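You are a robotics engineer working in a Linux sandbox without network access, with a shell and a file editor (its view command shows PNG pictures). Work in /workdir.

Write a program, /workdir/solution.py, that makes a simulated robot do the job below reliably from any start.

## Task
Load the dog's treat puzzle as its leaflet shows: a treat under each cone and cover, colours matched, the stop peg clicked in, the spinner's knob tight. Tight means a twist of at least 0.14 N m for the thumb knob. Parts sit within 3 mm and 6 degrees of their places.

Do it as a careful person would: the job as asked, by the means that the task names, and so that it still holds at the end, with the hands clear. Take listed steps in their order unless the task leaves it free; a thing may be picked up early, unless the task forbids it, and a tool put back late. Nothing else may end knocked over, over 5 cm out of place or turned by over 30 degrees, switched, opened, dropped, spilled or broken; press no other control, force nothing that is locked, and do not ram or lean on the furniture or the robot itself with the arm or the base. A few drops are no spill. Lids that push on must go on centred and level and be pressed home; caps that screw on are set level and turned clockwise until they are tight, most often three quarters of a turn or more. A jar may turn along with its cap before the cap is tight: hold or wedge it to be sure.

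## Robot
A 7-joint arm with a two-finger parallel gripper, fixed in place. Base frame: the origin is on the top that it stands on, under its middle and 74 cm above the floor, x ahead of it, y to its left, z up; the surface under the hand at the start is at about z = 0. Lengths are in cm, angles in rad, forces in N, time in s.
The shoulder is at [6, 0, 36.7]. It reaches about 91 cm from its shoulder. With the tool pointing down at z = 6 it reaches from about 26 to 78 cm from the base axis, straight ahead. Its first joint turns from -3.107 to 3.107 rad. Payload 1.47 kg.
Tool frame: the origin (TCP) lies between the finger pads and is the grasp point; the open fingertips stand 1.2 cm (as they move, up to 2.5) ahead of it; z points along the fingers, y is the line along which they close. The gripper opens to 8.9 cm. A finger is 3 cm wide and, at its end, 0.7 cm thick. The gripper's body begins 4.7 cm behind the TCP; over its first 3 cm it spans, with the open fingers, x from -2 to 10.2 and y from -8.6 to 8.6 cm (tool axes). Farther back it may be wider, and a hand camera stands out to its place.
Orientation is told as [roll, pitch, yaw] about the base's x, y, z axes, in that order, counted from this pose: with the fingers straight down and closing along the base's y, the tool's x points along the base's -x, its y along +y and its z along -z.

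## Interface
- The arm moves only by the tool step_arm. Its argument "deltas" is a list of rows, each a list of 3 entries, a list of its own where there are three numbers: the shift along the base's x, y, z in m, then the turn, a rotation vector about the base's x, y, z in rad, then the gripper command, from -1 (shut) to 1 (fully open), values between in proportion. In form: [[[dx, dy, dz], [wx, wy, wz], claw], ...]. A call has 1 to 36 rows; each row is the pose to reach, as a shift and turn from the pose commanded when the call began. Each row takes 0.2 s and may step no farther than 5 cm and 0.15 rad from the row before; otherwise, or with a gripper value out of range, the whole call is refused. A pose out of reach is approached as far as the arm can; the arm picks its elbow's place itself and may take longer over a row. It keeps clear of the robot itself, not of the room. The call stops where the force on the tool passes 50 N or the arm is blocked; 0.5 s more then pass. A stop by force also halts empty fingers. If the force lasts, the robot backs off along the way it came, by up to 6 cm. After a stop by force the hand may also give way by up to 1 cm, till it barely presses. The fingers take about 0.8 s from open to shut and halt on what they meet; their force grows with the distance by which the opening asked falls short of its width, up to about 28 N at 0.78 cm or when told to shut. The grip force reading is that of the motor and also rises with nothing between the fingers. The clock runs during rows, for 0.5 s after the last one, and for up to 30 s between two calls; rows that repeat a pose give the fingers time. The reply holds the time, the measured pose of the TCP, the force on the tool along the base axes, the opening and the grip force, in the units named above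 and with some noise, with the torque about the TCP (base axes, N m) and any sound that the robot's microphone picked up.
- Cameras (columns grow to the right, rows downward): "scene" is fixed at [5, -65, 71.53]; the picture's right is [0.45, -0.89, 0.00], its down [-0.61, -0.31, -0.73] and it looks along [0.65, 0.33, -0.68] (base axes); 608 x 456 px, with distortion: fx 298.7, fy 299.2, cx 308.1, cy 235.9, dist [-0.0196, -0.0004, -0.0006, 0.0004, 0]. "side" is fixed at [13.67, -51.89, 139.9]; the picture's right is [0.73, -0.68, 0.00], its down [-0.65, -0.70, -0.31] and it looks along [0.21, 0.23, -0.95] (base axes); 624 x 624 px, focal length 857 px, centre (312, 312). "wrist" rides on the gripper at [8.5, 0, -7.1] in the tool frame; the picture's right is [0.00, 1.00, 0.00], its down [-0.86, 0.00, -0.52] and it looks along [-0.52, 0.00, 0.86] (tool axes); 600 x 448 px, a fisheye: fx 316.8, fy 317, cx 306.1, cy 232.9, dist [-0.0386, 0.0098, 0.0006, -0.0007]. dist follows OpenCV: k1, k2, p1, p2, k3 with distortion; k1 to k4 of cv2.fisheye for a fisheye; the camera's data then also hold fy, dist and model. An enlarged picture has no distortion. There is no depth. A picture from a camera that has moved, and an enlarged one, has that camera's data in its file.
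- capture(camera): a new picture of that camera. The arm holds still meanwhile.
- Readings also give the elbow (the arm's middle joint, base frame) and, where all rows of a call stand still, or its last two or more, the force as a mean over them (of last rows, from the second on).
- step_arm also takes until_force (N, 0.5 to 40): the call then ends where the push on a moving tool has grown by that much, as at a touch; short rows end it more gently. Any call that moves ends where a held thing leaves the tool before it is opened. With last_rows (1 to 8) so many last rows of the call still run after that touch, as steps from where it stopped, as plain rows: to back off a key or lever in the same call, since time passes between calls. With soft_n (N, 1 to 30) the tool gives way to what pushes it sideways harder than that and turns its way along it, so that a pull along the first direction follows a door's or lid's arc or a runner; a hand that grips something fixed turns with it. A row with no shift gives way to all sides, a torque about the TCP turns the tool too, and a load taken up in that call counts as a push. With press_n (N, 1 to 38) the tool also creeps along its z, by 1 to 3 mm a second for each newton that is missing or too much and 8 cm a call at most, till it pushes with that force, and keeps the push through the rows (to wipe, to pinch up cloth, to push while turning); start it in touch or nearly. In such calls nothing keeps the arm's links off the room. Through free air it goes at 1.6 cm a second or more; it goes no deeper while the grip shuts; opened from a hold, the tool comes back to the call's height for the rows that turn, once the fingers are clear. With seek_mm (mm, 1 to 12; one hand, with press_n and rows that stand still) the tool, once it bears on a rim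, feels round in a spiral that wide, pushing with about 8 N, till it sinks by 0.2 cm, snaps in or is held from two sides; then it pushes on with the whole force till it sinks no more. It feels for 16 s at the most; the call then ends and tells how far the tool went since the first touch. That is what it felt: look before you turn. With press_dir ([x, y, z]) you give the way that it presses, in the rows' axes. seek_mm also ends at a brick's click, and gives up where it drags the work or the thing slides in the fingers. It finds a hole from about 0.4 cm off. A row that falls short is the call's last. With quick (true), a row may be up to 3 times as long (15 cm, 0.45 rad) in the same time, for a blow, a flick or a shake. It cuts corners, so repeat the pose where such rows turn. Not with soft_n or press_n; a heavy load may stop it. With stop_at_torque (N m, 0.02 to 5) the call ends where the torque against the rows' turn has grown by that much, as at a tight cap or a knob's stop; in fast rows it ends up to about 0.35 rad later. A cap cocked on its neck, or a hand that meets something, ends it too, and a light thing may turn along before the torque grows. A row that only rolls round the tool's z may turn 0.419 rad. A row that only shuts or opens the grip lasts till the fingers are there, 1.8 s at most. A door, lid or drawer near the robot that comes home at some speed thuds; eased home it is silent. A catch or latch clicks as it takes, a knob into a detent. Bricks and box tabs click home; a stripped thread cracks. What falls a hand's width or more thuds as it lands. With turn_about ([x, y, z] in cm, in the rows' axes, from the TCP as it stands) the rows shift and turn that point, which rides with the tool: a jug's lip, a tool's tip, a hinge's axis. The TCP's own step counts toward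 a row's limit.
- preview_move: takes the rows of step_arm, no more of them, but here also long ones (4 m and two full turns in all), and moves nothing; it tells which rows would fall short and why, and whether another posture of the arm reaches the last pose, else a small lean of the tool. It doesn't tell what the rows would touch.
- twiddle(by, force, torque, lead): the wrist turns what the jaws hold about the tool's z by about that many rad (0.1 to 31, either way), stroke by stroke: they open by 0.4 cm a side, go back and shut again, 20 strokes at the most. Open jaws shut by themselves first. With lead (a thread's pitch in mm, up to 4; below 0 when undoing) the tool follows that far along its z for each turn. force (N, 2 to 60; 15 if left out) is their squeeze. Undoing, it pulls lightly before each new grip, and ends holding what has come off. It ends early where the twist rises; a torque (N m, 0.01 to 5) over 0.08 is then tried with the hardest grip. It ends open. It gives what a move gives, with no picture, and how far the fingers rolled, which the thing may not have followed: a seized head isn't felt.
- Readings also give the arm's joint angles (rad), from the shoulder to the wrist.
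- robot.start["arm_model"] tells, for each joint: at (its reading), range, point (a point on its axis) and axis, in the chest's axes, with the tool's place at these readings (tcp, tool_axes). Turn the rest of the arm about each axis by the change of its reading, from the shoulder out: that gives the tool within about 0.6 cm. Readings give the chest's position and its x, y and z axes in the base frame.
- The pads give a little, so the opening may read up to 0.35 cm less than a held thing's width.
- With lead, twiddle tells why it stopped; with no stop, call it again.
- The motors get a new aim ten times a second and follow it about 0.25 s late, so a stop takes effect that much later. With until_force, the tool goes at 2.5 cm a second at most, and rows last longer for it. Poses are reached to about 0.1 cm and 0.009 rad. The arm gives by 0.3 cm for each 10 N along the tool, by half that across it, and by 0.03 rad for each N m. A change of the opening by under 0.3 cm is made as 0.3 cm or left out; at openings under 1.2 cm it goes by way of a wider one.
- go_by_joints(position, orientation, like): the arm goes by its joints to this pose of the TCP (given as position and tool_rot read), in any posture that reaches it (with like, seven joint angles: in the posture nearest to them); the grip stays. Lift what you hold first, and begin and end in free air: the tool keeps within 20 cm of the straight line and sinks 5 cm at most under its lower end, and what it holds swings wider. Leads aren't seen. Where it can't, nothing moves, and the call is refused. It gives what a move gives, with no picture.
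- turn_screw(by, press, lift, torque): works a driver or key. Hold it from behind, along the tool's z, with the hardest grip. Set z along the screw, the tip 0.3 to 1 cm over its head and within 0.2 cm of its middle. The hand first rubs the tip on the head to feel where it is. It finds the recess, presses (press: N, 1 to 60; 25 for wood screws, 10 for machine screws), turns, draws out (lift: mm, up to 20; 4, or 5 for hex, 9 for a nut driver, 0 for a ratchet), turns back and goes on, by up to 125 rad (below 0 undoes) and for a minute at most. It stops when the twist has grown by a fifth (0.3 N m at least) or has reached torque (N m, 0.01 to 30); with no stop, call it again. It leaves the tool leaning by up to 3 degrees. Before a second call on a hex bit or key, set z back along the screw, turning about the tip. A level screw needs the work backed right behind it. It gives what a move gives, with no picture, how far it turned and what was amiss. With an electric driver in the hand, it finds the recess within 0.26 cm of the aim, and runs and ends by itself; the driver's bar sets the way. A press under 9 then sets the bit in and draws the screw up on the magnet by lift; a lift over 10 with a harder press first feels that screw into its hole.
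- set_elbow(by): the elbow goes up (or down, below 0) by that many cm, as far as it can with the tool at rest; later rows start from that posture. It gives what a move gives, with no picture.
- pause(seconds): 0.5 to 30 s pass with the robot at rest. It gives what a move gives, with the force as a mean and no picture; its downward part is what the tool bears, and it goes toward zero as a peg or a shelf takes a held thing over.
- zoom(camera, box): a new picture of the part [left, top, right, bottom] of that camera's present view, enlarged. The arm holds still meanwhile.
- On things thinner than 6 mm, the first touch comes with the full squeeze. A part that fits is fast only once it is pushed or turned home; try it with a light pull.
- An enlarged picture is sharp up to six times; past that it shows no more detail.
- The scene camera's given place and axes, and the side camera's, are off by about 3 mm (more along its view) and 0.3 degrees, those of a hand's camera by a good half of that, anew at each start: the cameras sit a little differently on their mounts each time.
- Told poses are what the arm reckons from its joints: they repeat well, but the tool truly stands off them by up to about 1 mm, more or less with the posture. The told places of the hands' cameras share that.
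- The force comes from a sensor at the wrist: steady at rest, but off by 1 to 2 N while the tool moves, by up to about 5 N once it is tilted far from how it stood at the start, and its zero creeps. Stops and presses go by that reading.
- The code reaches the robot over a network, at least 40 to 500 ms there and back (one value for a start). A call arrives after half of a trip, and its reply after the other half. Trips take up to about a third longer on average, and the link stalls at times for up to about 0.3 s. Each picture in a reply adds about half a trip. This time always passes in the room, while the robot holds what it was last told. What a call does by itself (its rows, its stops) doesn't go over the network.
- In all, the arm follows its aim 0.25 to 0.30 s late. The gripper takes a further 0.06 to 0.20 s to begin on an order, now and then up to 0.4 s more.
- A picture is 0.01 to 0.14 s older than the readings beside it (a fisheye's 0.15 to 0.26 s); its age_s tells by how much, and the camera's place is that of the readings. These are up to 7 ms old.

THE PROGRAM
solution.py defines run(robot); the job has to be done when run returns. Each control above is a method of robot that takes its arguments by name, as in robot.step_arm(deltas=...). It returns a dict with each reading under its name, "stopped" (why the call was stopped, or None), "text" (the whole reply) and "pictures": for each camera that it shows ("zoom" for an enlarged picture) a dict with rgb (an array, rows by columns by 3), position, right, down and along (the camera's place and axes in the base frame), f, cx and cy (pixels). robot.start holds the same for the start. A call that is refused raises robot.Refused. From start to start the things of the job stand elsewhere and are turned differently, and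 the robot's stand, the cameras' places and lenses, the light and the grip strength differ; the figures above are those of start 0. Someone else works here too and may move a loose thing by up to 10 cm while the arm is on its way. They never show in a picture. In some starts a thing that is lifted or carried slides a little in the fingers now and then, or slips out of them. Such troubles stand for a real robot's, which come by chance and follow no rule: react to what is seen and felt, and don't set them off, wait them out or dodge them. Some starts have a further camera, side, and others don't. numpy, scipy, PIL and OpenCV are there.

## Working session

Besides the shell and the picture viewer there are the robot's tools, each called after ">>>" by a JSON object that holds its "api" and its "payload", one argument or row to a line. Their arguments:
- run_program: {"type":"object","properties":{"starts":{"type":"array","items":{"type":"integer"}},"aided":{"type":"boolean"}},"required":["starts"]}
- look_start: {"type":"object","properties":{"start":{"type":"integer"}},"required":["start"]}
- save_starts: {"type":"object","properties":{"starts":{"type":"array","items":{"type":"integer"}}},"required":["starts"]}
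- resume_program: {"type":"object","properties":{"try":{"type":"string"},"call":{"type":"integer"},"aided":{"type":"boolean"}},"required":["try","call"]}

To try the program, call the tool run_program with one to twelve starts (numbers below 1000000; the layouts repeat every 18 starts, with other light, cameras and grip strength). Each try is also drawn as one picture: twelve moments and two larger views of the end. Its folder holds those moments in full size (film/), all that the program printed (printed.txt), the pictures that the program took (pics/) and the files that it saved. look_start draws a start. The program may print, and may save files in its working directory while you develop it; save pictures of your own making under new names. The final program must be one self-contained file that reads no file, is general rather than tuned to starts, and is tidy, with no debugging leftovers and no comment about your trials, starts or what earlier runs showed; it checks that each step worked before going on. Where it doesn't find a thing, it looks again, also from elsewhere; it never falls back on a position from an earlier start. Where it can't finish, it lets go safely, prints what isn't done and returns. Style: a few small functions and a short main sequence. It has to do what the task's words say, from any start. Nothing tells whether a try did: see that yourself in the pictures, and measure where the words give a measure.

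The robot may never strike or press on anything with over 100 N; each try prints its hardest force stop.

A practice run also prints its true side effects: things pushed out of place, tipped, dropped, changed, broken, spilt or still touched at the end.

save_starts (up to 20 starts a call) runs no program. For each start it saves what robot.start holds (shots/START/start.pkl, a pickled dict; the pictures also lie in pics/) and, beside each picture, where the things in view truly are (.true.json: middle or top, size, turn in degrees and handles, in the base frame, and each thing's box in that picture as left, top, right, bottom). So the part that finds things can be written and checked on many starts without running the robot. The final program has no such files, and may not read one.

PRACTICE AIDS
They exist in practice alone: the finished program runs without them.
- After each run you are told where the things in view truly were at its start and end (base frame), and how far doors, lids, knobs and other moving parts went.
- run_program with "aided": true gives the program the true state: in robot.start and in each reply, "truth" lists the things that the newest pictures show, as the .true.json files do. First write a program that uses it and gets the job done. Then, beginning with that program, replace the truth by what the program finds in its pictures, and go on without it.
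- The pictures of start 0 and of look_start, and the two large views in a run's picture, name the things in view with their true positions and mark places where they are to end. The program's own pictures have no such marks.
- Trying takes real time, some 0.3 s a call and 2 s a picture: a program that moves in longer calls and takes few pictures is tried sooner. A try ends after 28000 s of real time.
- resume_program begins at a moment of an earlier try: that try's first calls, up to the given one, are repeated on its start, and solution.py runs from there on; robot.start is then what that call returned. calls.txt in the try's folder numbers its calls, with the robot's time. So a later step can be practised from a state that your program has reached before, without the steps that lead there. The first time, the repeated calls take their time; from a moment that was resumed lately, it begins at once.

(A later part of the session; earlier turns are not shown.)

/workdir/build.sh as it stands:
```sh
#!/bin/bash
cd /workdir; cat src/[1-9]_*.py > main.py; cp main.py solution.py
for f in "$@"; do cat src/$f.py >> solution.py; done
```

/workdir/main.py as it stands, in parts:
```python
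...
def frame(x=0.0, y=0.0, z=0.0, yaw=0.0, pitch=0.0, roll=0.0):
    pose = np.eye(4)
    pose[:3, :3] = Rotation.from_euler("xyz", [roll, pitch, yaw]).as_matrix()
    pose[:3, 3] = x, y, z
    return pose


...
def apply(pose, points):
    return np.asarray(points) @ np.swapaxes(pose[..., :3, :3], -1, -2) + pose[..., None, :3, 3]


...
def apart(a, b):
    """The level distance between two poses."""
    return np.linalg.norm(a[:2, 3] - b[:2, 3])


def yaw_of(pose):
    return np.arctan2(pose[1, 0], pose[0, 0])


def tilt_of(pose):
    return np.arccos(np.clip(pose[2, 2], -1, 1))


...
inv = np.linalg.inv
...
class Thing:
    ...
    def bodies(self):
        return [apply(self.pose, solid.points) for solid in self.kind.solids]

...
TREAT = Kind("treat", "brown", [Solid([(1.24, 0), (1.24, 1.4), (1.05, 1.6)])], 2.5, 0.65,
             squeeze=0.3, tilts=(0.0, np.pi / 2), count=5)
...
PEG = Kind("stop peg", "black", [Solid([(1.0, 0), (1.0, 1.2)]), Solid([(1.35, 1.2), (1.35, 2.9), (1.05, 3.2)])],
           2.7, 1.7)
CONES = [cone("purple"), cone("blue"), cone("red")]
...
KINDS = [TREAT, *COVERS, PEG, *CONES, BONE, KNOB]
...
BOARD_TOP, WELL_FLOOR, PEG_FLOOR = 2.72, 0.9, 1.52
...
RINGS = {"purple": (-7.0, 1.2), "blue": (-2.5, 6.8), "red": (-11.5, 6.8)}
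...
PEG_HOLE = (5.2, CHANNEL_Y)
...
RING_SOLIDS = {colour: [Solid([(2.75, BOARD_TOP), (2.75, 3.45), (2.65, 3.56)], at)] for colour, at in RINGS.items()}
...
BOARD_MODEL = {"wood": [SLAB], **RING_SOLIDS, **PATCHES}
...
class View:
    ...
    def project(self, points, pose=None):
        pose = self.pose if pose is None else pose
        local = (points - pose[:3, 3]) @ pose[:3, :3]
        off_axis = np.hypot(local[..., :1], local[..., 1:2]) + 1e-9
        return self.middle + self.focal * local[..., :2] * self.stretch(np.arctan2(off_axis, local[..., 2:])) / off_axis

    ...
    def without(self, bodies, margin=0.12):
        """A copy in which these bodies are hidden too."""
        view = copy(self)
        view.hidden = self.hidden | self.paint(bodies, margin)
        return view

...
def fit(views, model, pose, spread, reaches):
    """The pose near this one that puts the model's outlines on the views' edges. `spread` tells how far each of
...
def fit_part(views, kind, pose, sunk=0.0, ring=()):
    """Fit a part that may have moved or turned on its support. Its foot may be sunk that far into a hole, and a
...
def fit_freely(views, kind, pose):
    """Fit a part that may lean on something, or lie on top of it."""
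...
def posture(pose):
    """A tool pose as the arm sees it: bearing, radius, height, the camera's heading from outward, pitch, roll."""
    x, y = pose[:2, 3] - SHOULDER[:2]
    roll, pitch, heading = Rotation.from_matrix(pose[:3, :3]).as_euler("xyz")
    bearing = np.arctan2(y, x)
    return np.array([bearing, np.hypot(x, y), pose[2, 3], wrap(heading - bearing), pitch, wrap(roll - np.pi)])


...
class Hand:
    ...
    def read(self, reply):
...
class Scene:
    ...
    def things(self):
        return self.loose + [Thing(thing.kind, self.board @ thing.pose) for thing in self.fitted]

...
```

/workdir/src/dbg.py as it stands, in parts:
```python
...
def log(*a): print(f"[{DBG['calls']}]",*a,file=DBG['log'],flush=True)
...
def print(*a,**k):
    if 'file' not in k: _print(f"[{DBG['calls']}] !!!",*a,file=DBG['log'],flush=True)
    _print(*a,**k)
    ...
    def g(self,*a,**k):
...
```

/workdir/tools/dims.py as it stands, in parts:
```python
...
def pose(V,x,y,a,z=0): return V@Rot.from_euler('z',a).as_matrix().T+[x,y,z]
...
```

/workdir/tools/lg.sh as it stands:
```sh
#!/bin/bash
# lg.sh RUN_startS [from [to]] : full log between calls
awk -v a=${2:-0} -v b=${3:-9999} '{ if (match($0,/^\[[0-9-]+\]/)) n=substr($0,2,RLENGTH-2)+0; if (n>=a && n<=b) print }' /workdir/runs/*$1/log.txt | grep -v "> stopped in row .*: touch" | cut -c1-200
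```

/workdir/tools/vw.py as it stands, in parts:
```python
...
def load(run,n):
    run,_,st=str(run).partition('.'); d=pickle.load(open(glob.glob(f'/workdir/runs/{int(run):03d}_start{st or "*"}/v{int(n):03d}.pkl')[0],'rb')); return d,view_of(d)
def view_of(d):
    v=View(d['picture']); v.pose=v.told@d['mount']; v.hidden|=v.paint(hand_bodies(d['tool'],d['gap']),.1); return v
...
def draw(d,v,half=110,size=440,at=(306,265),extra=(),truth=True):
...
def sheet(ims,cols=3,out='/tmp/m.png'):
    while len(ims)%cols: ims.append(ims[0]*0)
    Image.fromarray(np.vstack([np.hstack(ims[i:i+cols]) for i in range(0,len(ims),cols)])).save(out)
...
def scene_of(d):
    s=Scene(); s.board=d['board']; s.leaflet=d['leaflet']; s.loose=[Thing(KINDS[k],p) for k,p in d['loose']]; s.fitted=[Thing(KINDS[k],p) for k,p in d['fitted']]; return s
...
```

```bash
cd /workdir; cat > /tmp/a.py <<'E'
import sys; sys.path[:0]=['tools']
from vw import *
import re
for f in sorted(glob.glob('runs/03[0-4]_*/log.txt')+glob.glob('runs/029_*/log.txt')):
    L=open(f).read().split('\n'); dirn=f[:-8]
    for i,l in enumerate(L):
        m=re.match(r'\[(\d+)\] lower: ([-\d.]+)',l)
        if not m: continue
        n=int(m[1]); ps=[p for p in sorted(glob.glob(dirn+'/v*.pkl')) if int(p[-7:-4])<n]
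        if not ps: continue
        d=pickle.load(open(ps[-1],'rb'))
        if not d['load'] or KINDS[d['load'][0]] is not PEG or n-int(ps[-1][-7:-4])>3: continue
        b=[t for t in d['truth'] if t['name']=='puzzle board'][0]; B=frame(*b['centre'][:2],0,np.radians(b['yaw']))
        hole=apply(B,[*PEG_HOLE,0])[0]; est=(d['tool']@d['load'][1]); pg=[t for t in d['truth'] if t['name']=='stop peg']
        inhand=(np.array(pg[0]['centre'])-apply(est,[0,0,1.6])[0]) if pg else None
        nxt=L[i+1] if 'went since' in L[i+1] else L[i+2] if 'went since' in L[i+2] else ''
        pushes=[x for x in L[i:i+25] if 'push:' in x]; snap=any('snap' in x for x in L[i:i+40])
        print(dirn[5:],n,'lower',m[2],'inhand err',inhand,pg and pg[0]['tilt'],'hole',hole[:2],'lean %.0f'%-np.degrees(posture(d['tool'])[4]),re.findall(r'touch: (\[.*?\])',nxt),re.findall(r'at (\[.*?\])',pushes[0]) if pushes else '',snap)
E
OMP_NUM_THREADS=1 python3 /tmp/a.py
```

```text
029_start12 175 lower 1.14 inhand err [-0.02 -0.05 -0.02] 0 hole [ 49.37 -26.81] lean 0 ['[-0.03, 0.21, -0.63]'] [] True
029_start14 199 lower 1.08 inhand err [-0.02  0.07  0.06] 0 hole [22.49  7.79] lean -30 ['[0.3, -0.29, -0.27]'] [] True
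030_start11 193 lower 0.92 inhand err [-0.09 -0.04  0.03] 1 hole [49.3  -4.65] lean -8 ['[-0.05, -0.04, -0.36]'] [] True
030_start13 188 lower 1.08 inhand err [-0.11  0.04 -0.02] 1 hole [ 24.95 -44.55] lean -0 ['[0.02, -0.01, -0.55]'] [] True
030_start14 229 lower 1.10 inhand err [0.03 0.   0.01] 0 hole [22.49  7.79] lean -30 ['[-0.05, 0.06, -0.21]'] [] False
030_start15 187 lower 1.15 inhand err [ 0.01 -0.    0.02] 0 hole [ 53.45 -21.95] lean 22 ['[-0.06, 0.06, -0.34]'] [] True
030_start16 167 lower 0.99 inhand err [ 0.11 -0.   -0.01] 1 hole [21.12 14.72] lean -22 ['[0.08, -0.07, -0.01]'] [] False
030_start17 198 lower 0.44 inhand err [0.22 0.36 0.69] 36 hole [ 51.75 -27.45] lean -0 ['[0.03, 0.21, -0.6]']  False
033_start11 160 lower 1.11 inhand err [-0.03  0.03 -0.03] 0 hole [49.3  -4.65] lean -8 ['[-0.02, -0.05, -0.61]'] ['[49.35 -4.62  6.1 ]'] True
033_start14 156 lower 1.14 inhand err [ 0.04 -0.03  0.04] 0 hole [22.49  7.79] lean -15 ['[-0.05, -0.25, -0.3]'] ['[22.55  7.71  6.45]'] True
033_start16 185 lower 1.02 inhand err [0.04 0.04 0.05] 0 hole [21.12 14.72] lean -8 ['[0.03, -0.23, -0.31]'] ['[21.33 14.43  6.17]'] True
033_start17 169 lower 0.97 inhand err [0.   0.04 0.04] 1 hole [ 57.53 -23.27] lean 0 ['[0.02, 0.0, -0.27]'] ['[ 57.46 -23.35   6.26]'] True
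034_start0 313 lower 0.99 inhand err [ 0.11  0.09 -0.04] 0 hole [ 47.85 -24.65] lean 0 ['[-0.07, -0.02, -0.62]'] ['[ 47.7  -24.77   5.82]'] True
034_start1 246 lower 1.00 inhand err [-0.01 -0.01 -0.04] 0 hole [ 14.81 -47.01] lean -0 ['[0.01, 0.05, -0.31]'] ['[ 14.86 -46.97   6.21]'] True
034_start2 181 lower 1.14 inhand err [ 0.04 -0.14 -0.03] 0 hole [54.69 16.31] lean -0 ['[-0.1, 0.06, -0.58]'] ['[54.55 16.52  6.31]'] True
034_start3 225 lower 1.11 inhand err [-0.14 -0.14 -0.  ] 0 hole [ 52.62 -24.39] lean -0 ['[-0.04, 0.11, -0.56]'] ['[ 52.66 -24.18   6.24]'] True
034_start4 265 lower 0.46 inhand err [ 0.02 -0.06  0.72] 38 hole [ 54.38 -20.48] lean 0 ['[-0.4, 0.05, -0.08]'] ['[ 54.27 -20.57   6.11]'] False
034_start4 349 lower 1.05 inhand err [-0.11 -0.05 -0.01] 0 hole [ 54.38 -20.48] lean -0 ['[-0.2, 0.15, -0.31]'] ['[ 54.34 -20.33   6.14]'] True
034_start5 284 lower 1.11 inhand err [-0.13  0.18  0.01] 0 hole [36.45 16.76] lean 0 ['[0.31, -0.41, -0.27]'] ['[36.82 16.36  6.57]'] False
```

```bash
cd /workdir; ls runs/034_start0/v3[7-9]*.pkl runs/034_start0/v4[01]*.pkl runs/034_start1/v49*.pkl runs/034_start1/v5[012]*.pkl | xargs -n1 basename | tr '\n' ' '; cat > /tmp/a.py <<'E'
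import sys; sys.path[:0]=['tools']
from vw import *
ims=[]
for run,ns,ci in (('34.1',(495,497,500,504,506,508,520,529),2),('34.0',(379,381,383,388),1)):
  for n in ns:
    try: d,v=load(run,n)
    except Exception: continue
    at=v.project(apply(d['board'],[*RINGS[CONES[ci].colour],4.5]))[0]
    im=draw(d,v,80,300,at,truth=False); cv2.putText(im,f'{run}/{n}',(5,20),0,.6,(255,255,0),2); ims.append(im)
sheet(ims,4)
E
OMP_NUM_THREADS=1 python3 /tmp/a.py
```

```text
v372.pkl v379.pkl v381.pkl v384.pkl v388.pkl v391.pkl v393.pkl v397.pkl v400.pkl v402.pkl v405.pkl v409.pkl v411.pkl v413.pkl v417.pkl v490.pkl v495.pkl v497.pkl v500.pkl v504.pkl v506.pkl v508.pkl v512.pkl v515.pkl v517.pkl v520.pkl v529.pkl 
```

View /tmp/m.png

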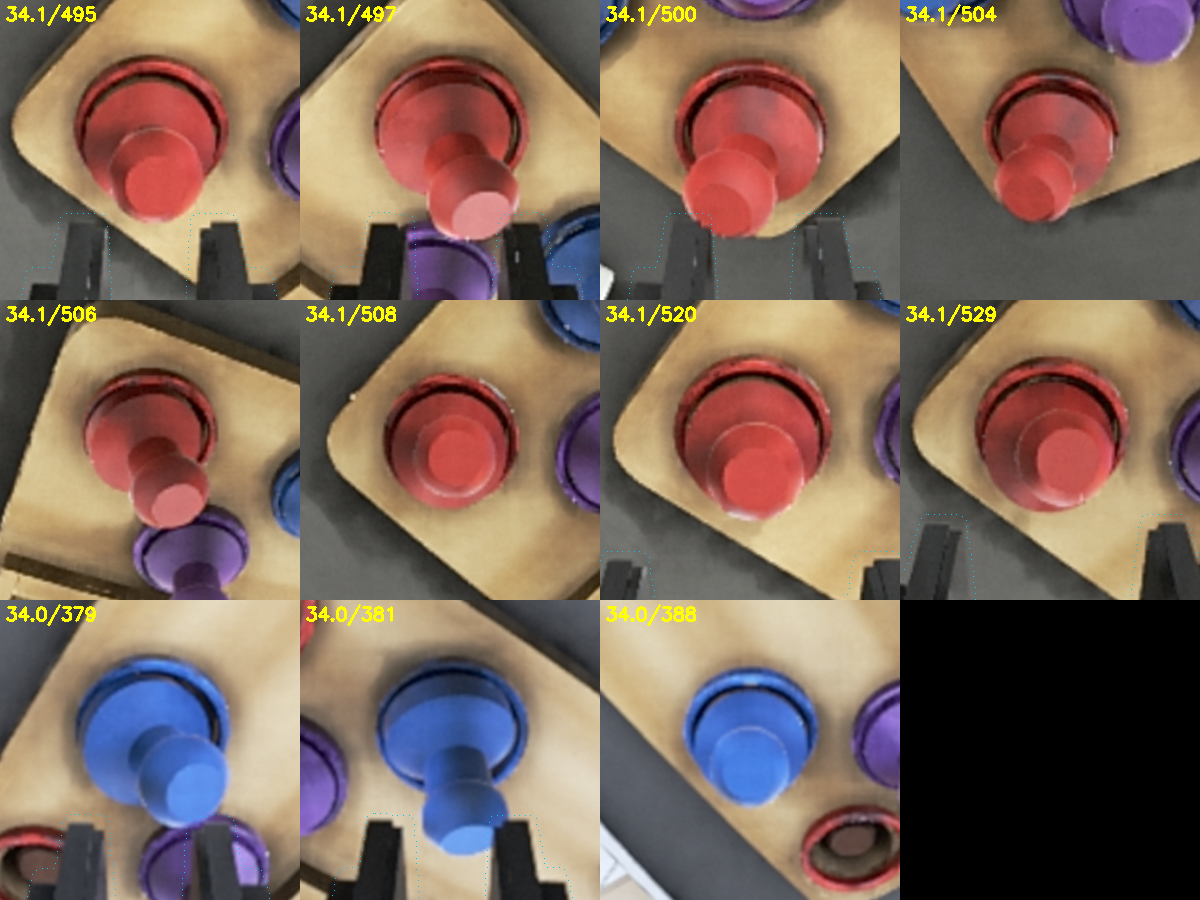

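```bash
cd /workdir; cat tools/d_insp.py; cat tools/t_insp.py; tools/lg.sh 034_start0 372 416
```

```text
"""d_insp.py run_start n3 : candidates of one inspection, drawn"""
import sys; sys.path[:0]=['/workdir','/workdir/tools']
from t_insp import *; import main
r,name,ns,pt=[c for c in cases([sys.argv[1]],99) if c[2][-1]>=int(sys.argv[2])][0]
k,ds,s,vs,T=prep(r,name,ns,pt); F=[]
for fn in ('fit_part','fit_freely'):
    def w(f,fn=fn):
        def g(*a): x=f(*a); F.append((x,fn)); return x
        return g
    setattr(main,fn,w(getattr(main,fn)))
p=main.find_anyhow(vs,k,np.append(pt,2),s.floor)
print(name,ns,[(t['centre'],t['tilt']) for t in T],'spots',spots_of_colour(vs,k,np.append(pt,2),4))
F.sort(key=lambda x:x[0].error)
for x,fn in F[:int(os.environ.get('N',8))]: print(fn,Thing(k,x.pose).middle(),f'{np.degrees(tilt_of(x.pose)):.0f} n{x.hits} s{x.share:.2f} e{x.error:.3f}',[int(has_colour(v,k,x.pose)) for v in vs])
p=F[0][0].pose if p is None else p; c=np.array(T[0]['centre']) if T else p[:3,3]
sheet([draw(d,v,int(os.environ.get('H',45)),330,v.project(c),[(k.solids,p,(255,0,255))],False) for d,v in zip(ds,vs)])
"""t_insp.py part/of globs : find_anyhow on recorded inspections"""
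import sys,time,re,os; sys.path[:0]=['/workdir','/workdir/tools']
from vw import *
def cases(globs,per=3):
    for r in sorted(sum([glob.glob('/workdir/runs/'+g) for g in globs],[])):
        ns=sorted(int(f[1:-4]) for f in os.listdir(r) if re.match(r'v\d+\.pkl',f)); seen={}
        for l in open(r+'/log.txt'):
            m=re.match(r'\[(\d+)\] inspect: (.*?) at \[([^\]]*)\]',l)
            if m:
                seen[m[2]]=seen.get(m[2],0)+1
                if seen[m[2]]<=per: yield r,m[2],[n for n in ns if n<=int(m[1])][-3:],np.array(m[3].split(),float)
def prep(r,name,ns,pt):
    k=[k for k in KINDS if name==k.name][0]; ds=[pickle.load(open(f'{r}/v{n:03d}.pkl','rb')) for n in ns]; s=scene_of(ds[-1]); s0=scene_of(ds[0])
    known=[b for t in s0.things() if t.kind is k for b in t.bodies()]+[b for t in s.things() if t.kind is not k for b in t.bodies()]+[apply(s.leaflet,EASEL)]+[apply(s.board,x.points) for x in RING_SOLIDS.get(k.colour,[])+PATCHES.get(k.colour,[])]
    T=[t for t in ds[-1]['truth'] if t['name']==NAME[k.name.split()[-1]] and np.hypot(*(pt-t['centre'][:2]))<24 and not any(np.linalg.norm(x.middle()-t['centre'])<.8 for x in s0.things())]
    return k,ds,s,[view_of(d).without(known,.2) for d in ds],T
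if __name__=='__main__':
  i,n=map(int,sys.argv[1].split('/'))
  for r,name,ns,pt in list(cases(sys.argv[2:],int(os.environ.get('PER',3))))[i::n]:
    k,ds,s,vs,T=prep(r,name,ns,pt); t0=time.time(); p=find_anyhow(vs,k,np.append(pt,2),s.floor)
    if p is None: res='None'
    else:
        c=Thing(k,p).middle(); t=min(T,key=lambda t:np.linalg.norm(c-t['centre']),default=None); tl=np.degrees(tilt_of(p))
        res=f'{c} {tl:.0f}'
        if t and np.linalg.norm(c-t['centre'])<.4 and (abs(tl-t['tilt'])<7 or k in(TREAT,BONE) and abs(180-tl-t['tilt'])<7): res='ok '+f"{np.linalg.norm(c-t['centre']):.2f} z{c[2]:.1f} t{t['tilt']}"; T=''
    print(r[14:],name,ns,res,[(t['centre'],t['tilt']) for t in T] or '',f'{time.time()-t0:.0f}s',flush=True)
[372] check_board: True (n182 s0.93 e0.054) err [-0.2  -0.01] 0.3
[373] INJECT goal blue cone at [-2.72  7.21  4.53]
[377] lower TROUBLE the blue cone slipped out of the fingers 
[377] !!! Trying again: the blue cone slipped out of the fingers.
[379] check_board: True (n254 s0.95 e0.043) err [-0.24 -0.06] 0.2
[379] measure: blue cone MISSING (n84 s0.60 e0.126) err [-0.31  0.37 -0.28] TILT 22
[381] check_board: True (n371 s0.90 e0.056) err [-0.22 -0.08] 0.1
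[381] measure: blue cone MISSING (n114 s0.83 e0.079) err [-0.28  0.35 -0.28] TILT 22
[384] check_board: True (n409 s0.98 e0.037) err [-0.17 -0.01] 0.3
[384] measure: blue cone MISSING (n103 s0.75 e0.090) err [-0.25  0.43 -0.28] TILT 22
[393] inspect: blue cone at [ 51.84 -10.3 ] (n35 s0.16 e0.259)(n45 s0.15 e0.258)(n64 s0.48 e0.165) known  truth [([51.9, -10.5, 5.6], 22), ([44.7, -10.8, 5.3], 0)]
[402] inspect: blue cone at [ 48.53 -16.61] (n32 s0.20 e0.242)(n72 s0.37 e0.199)(n34 s0.16 e0.254) known [ 51.9  -10.99   5.32] q2.0 tilt 0 err [ 0.   -0.49 -0.28] TILT 22 truth [([51.9, -10.5, 5.6], 
[405] measure: blue cone MISSING (n64 s0.53 e0.152) err [ 0.   -0.49 -0.28] TILT 22
[405] grip: blue cone False gap 4.32 f 0.1 r47 psi -0.0 lean -0 t=920.6
[413] inspect: blue cone at [ 51.9  -10.99] (n43 s0.16 e0.254)(n69 s0.50 e0.159)(n43 s0.15 e0.258) known  truth [([51.9, -10.5, 5.6], 22), ([44.7, -10.8, 5.3], 0)]
```

```bash
cd /workdir; ./build.sh dbg; export OMP_NUM_THREADS=1; python3 tools/d_insp.py 034_start0 393; python3 tools/d_insp.py 034_start1 508
```

```text
blue cone [388, 391, 393] [([51.9, -10.5, 5.6], 22)] spots [array([ 50.84, -12.8 ,   5.1 ]), array([ 49.34, -15.3 ,   1.6 ]), array([ 47.84, -17.3 ,   0.9 ]), array([ 52.84, -11.3 ,   6.5 ])]
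fit_part [ 51.78 -11.07   5.32] 0 n60 s0.56 e0.145 [0, 1, 0]
fit_freely [ 51.26 -11.47   4.16] 76 n64 s0.48 e0.165 [0, 1, 0]
fit_freely [ 51.3  -11.73   4.22] 89 n65 s0.43 e0.179 [0, 1, 0]
fit_freely [ 51.66 -10.39   4.35] 98 n57 s0.31 e0.209 [0, 1, 0]
fit_part [ 51.5  -11.92   4.57] 104 n56 s0.31 e0.214 [0, 1, 0]
fit_freely [ 51.49 -11.92   4.6 ] 104 n53 s0.30 e0.216 [0, 1, 0]
fit_freely [ 51.51 -11.93   4.59] 105 n54 s0.30 e0.217 [0, 1, 0]
fit_freely [ 52.26 -11.07   5.35] 18 n56 s0.29 e0.221 [0, 1, 0]
red cone [504, 506, 508] [([29.8, -32.2, 5.6], 14)] spots [array([ 30.88, -31.17,   6.5 ]), array([ 33.38, -28.17,   1.6 ]), array([ 25.38, -33.17,   2.3 ]), array([ 33.38, -25.67,   0.9 ])]
fit_freely [ 30.19 -31.77   5.46] 27 n41 s0.43 e0.180 [1, 1, 0]
fit_part [ 30.49 -31.76   4.57] 104 n47 s0.38 e0.193 [1, 1, 0]
fit_freely [ 30.53 -31.75   4.65] 108 n48 s0.36 e0.199 [1, 1, 0]
fit_freely [ 28.89 -31.02   4.52] 116 n59 s0.35 e0.206 [1, 1, 0]
fit_freely [ 30.56 -31.74   4.63] 109 n45 s0.32 e0.209 [1, 1, 0]
fit_freely [ 28.6  -31.37   4.94] 74 n47 s0.27 e0.224 [1, 0, 0]
fit_freely [ 24.6  -34.37   4.14] 38 n23 s0.20 e0.236 [0, 1, 0]
fit_freely [ 25.18 -34.2    3.41] 97 n33 s0.23 e0.238 [0, 1, 0]
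```

```bash
cd /workdir; cat > /tmp/a.py <<'E'
import sys; sys.path[:0]=['tools']
from vw import *
import main,time
for run,ns,ci in (('34.1',(495,497,500),2),('34.1',(504,506,508),2),('34.0',(379,381,384),1),('34.0',(388,391,393),1),('34.0',(409,411,413),1)):
  k=CONES[ci]; dv=[load(run,n) for n in ns]; s=scene_of(dv[-1][0]); ring=[apply(s.board,x.points) for x in RING_SOLIDS[k.colour]]
  others=[b for t in s.things() if t.kind is not k and t.kind is not TREAT for b in t.bodies()]
  seat=s.board@frame(*RINGS[k.colour],BOARD_TOP)
  for mg in (0.0,0.1):
    vs=[v.without(ring,mg) for d,v in dv]; t0=time.time()
    F=[fit_freely(vs,k,seat@frame(yaw=y)@frame(-.5,0,.5,pitch=.35)) for y in np.arange(6)*np.pi/3]+[fit_freely(vs,k,seat)]
    F.sort(key=lambda f:f.error)
    print(run,ns,mg,f'{time.time()-t0:.1f}s',[f"{(inv(seat)@f.pose)[:3,3]} {np.degrees(tilt_of(f.pose)):.0f} n{f.hits} e{f.error:.3f}" for f in F[:3]])
E
OMP_NUM_THREADS=1 python3 /tmp/a.py
```

```text
34.1 (495, 497, 500) 0.0 0.8s ['[-0.24  0.61  0.2 ] 11 n86 e0.025', '[-0.36  0.63  0.22] 13 n83 e0.026', '[-0.29  0.59  0.21] 11 n88 e0.027']
34.1 (495, 497, 500) 0.1 0.8s ['[-0.38  0.65  0.21] 13 n76 e0.028', '[-0.27  0.6   0.18] 11 n74 e0.031', '[ 0.76 -0.08  0.11] 9 n73 e0.063']
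34.1 (504, 506, 508) 0.0 0.7s ['[-0.33 -0.2   0.38] 14 n101 e0.024', '[-0.34 -0.17  0.37] 14 n89 e0.025', '[-0.35 -0.11  0.37] 14 n85 e0.028']
34.1 (504, 506, 508) 0.1 0.7s ['[-0.08 -0.49  0.37] 14 n91 e0.025', '[-0.42 -0.16  0.38] 15 n87 e0.030', '[-0.38 -0.25  0.39] 15 n78 e0.031']
34.0 (379, 381, 384) 0.0 0.8s ['[-0.35  0.49  0.27] 23 n91 e0.037', '[-0.26  0.6   0.29] 22 n91 e0.039', '[-0.34  0.5   0.27] 22 n90 e0.039']
34.0 (379, 381, 384) 0.1 0.9s ['[-0.14  0.65  0.26] 22 n83 e0.040', '[-0.16  0.66  0.25] 22 n76 e0.050', '[-0.08  0.72  0.26] 22 n75 e0.065']
34.0 (388, 391, 393) 0.0 0.9s ['[-0.45  0.3   0.33] 23 n77 e0.045', '[-0.44  0.5   0.41] 25 n67 e0.082', '[-0.53  0.41  0.39] 26 n76 e0.156']
34.0 (388, 391, 393) 0.1 0.9s ['[-0.51 -0.05  0.26] 22 n53 e0.109', '[-0.31 -0.58 -0.82] 27 n52 e0.159', '[-0.19 -0.91 -1.18] 26 n50 e0.160']
34.0 (409, 411, 413) 0.0 0.8s ['[-0.47  0.34  0.34] 24 n81 e0.040', '[-0.47  0.35  0.35] 24 n85 e0.042', '[1.19 0.54 0.15] 17 n83 e0.175']
34.0 (409, 411, 413) 0.1 0.9s ['[-0.14 -0.23 -0.79] 7 n33 e0.138', '[0.93 0.84 0.2 ] 21 n57 e0.160', '[-0.29 -2.57  0.65] 34 n54 e0.188']
```

```bash
cd /workdir; cat > /tmp/a.py <<'E'
import sys; sys.path[:0]=['tools']
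from vw import *
import re
cases=[]
for f in sorted(glob.glob('runs/02[5-9]_*/log.txt')+glob.glob('runs/03*/log.txt')):
    for l in open(f):
        m=re.match(r'\[(\d+)\] confirm: .*RESULT (\w+) cone .*tilt (\d+)',l)
        if m: cases.append((f[:-8],int(m[1]),m[2],int(m[3])))
cases+=[('runs/034_start1',n,'red',14) for n in (495,497,500)]+[('runs/034_start0',n,'blue',22) for n in (379,381,384)]
R=[]
for r,n,c,t in cases:
    try: d=pickle.load(open(f'{r}/v{n:03d}.pkl','rb'))
    except Exception: continue
    v=view_of(d); k=[k for k in CONES if k.colour==c][0]; s=scene_of(d)
    vv=v.without([b for th in [*s.things(),Thing(k,s.board@frame(*RINGS[c],BOARD_TOP))] for b in th.bodies()])
    fb=fit([vv],BOARD_MODEL,s.board,(0.3,0.3,0.03,0,0,0.015),(0.8,0.4,0.2,0.12)); B=frame(*fb.pose[:2,3],0,yaw_of(fb.pose))
    seat=B@frame(*RINGS[c],BOARD_TOP); ring=[apply(B,x.points) for x in RING_SOLIDS[c]]
    a=fit_part([v],k,seat,0,ring); b=fit_part([v.without(ring,0)],k,seat)
    R.append((t,a.share,a.error,apart(b.pose,seat),b.hits,b.share,b.error))
    if t>2 or apart(b.pose,seat)>.25 or b.share<.8 or b.hits<18 or a.share<.86: print(r[5:],n,c,t,np.array(R[-1][1:]))
R=np.array(R); g=R[R[:,0]<3]; print(len(g)); print(np.percentile(g[:,1:],[0,5,50,95,100],axis=0))
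E
OMP_NUM_THREADS=1 python3 /tmp/a.py
```

```text
025_start7 207 purple 0 [ 0.8   0.08  0.28 20.    0.74  0.08]
025_start7 221 blue 0 [ 1.    0.03  0.16 22.    0.69  0.09]
025_start8 179 purple 0 [ 0.8   0.08  0.28 21.    0.75  0.07]
025_start8 207 red 0 [ 0.94  0.04  0.29 26.    1.    0.04]
025_start9 198 purple 0 [ 0.77  0.08  0.34 18.    0.75  0.08]
025_start9 212 blue 0 [1.   0.02 0.   0.   0.   0.3 ]
029_start12 244 blue 0 [ 0.96  0.04  0.23 23.    0.7   0.1 ]
029_start14 230 purple 0 [ 0.83  0.06  0.11 31.    0.97  0.04]
030_start11 219 purple 0 [ 0.82  0.09  0.28 19.    0.61  0.12]
030_start11 234 blue 0 [ 0.92  0.05  0.22 22.    0.73  0.07]
030_start13 230 blue 0 [ 0.94  0.04  0.14 20.    0.62  0.11]
030_start15 233 blue 0 [ 0.99  0.04  0.25 22.    0.73  0.08]
030_start15 248 red 0 [ 0.96  0.03  0.26 24.    0.8   0.06]
033_start11 188 purple 0 [ 0.93  0.06  0.2  21.    0.64  0.12]
033_start11 214 blue 0 [ 0.93  0.04  0.18 23.    0.77  0.06]
033_start14 217 blue 0 [ 1.    0.04  0.25 29.    1.    0.04]
033_start16 250 blue 0 [ 0.96  0.04  0.3  25.    0.86  0.05]
033_start17 228 purple 0 [ 0.93  0.05  0.18 22.    0.71  0.1 ]
033_start17 243 blue 0 [ 0.97  0.03  0.18 24.    0.75  0.08]
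034_start0 363 purple 0 [ 0.79  0.08  0.33 22.    0.76  0.08]
034_start1 292 purple 0 [ 0.8   0.08  0.3  23.    0.77  0.08]
034_start1 529 red 26 [ 0.75  0.09  0.96 17.    0.4   0.19]
034_start2 210 purple 0 [ 1.    0.03  0.15 24.    0.75  0.07]
034_start2 226 blue 0 [ 1.    0.03  0.18 26.    0.76  0.07]
034_start2 295 red 0 [ 0.98  0.03  0.26 25.    0.78  0.06]
034_start3 255 purple 0 [ 0.93  0.05  0.31 22.    0.76  0.09]
034_start3 310 blue 0 [ 0.99  0.03  0.2  24.    0.73  0.09]
034_start4 420 purple 0 [ 0.87  0.06  0.18 24.    0.75  0.08]
034_start4 446 blue 0 [ 0.89  0.05  0.13 21.    0.64  0.11]
034_start1 495 red 14 [ 0.82  0.08  0.6  24.    1.    0.03]
034_start1 497 red 14 [ 0.78  0.08  0.59 24.    0.71  0.09]
034_start1 500 red 14 [ 0.79  0.08  0.67 36.    0.78  0.08]
034_start0 379 blue 22 [ 0.61  0.13  0.73 10.    0.37  0.21]
034_start0 381 blue 22 [ 0.81  0.08  1.03 31.    0.62  0.13]
034_start0 384 blue 22 [ 0.74  0.09  1.01 17.    0.42  0.18]
48
[[ 0.77  0.02  0.    0.    0.    0.03]
 [ 0.8   0.02  0.08 19.35  0.63  0.03]
 [ 0.96  0.04  0.2  24.5   0.8   0.06]
 [ 1.    0.08  0.3  32.    1.    0.12]
 [ 1.    0.09  0.34 43.    1.    0.3 ]]
```

```bash
cd /workdir; cat > /tmp/b.py <<'E'
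import sys; sys.path[:0]=['tools']
from vw import *
ims=[]
for run,n,c in (('25.7',207,'purple'),('34.0',363,'purple'),('34.2',210,'purple'),('33.16',250,'blue'),('34.2',295,'red'),('30.11',219,'purple')):
    d,v=load(run,n); k=[k for k in CONES if k.colour==c][0]; seat=d['board']@frame(*RINGS[c],BOARD_TOP)
    at=v.project(apply(seat,[0,0,2.5]))[0]
    im=draw(d,v,60,360,at,[(k.solids,seat,(0,255,0))],False); cv2.putText(im,f'{run}/{n}',(5,20),0,.6,(255,255,0),2); ims.append(im)
sheet(ims,3)
E
OMP_NUM_THREADS=1 python3 /tmp/b.py
```

```text
(no output)
```

View /tmp/m.png

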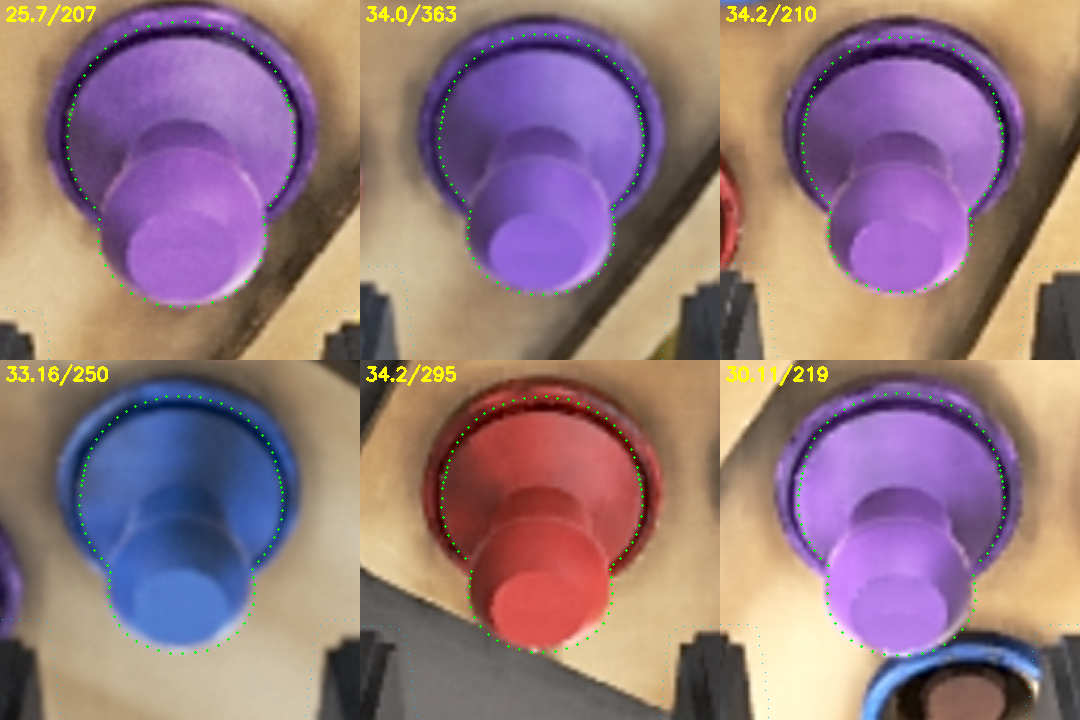

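```bash
cd /workdir; cat > /tmp/a.py <<'E'
import glob,re,numpy as np,collections
R=collections.defaultdict(list)
for f in sorted(glob.glob('runs/02[89]_*/log.txt')+glob.glob('runs/03*/log.txt')):
    L=open(f).read().split('\n')
    for a,b in zip(L,L[1:]):
        if 'confirm: seen' in b and 'BAD' not in b and 'measure' in a:
            m=re.search(r'measure: (.*?)  .*\(n(\d+) s([\d.]+) e([\d.]+)\) err',a)
            if m: R[m[1]].append(float(m[3]))
for k,v in R.items(): print(k,len(v),np.percentile(v,[0,10,25,50]).round(2))
E
python3 /tmp/a.py; grep -h "no way to grip" runs/0[23]*/log.txt | grep '!!!' | sed 's/.*grip the//' | sort | uniq -c; grep -l "no way to grip" runs/0[23]*/log.txt | tr '\n' ' '
```

```text
treat 105 [0.78 0.96 0.98 1.  ]
yellow cover 18 [1. 1. 1. 1.]
green cover 18 [0.89 0.99 1.   1.  ]
stop peg 14 [0.97 1.   1.   1.  ]
purple cone 14 [0.8  0.82 0.84 0.9 ]
blue cone 13 [0.89 0.92 0.94 0.96]
red cone 12 [0.96 0.97 0.98 0.99]
spinner 15 [0.91 0.92 0.94 0.98]
thumb knob 13 [0.94 0.95 0.97 0.98]
      3  purple cone.
     18  stop peg.
      4  stop peg. Not in place: stop peg, purple cone, blue cone, red cone, spinner, thumb knob.
      1  thumb knob.
      5  treat.
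      1  treat. Not in place: treat, yellow cover, green cover, stop peg, purple cone, blue cone, red cone, spinner, thumb knob.
      1  yellow cover.
runs/025_start10/log.txt runs/025_start6/log.txt runs/026_start11/log.txt runs/026_start13/log.txt runs/026_start15/log.txt runs/026_start16/log.txt runs/030_start16/log.txt runs/030_start17/log.txt runs/034_start0/log.txt runs/034_start3/log.txt runs/034_start4/log.txt runs/034_start5/log.txt 
```

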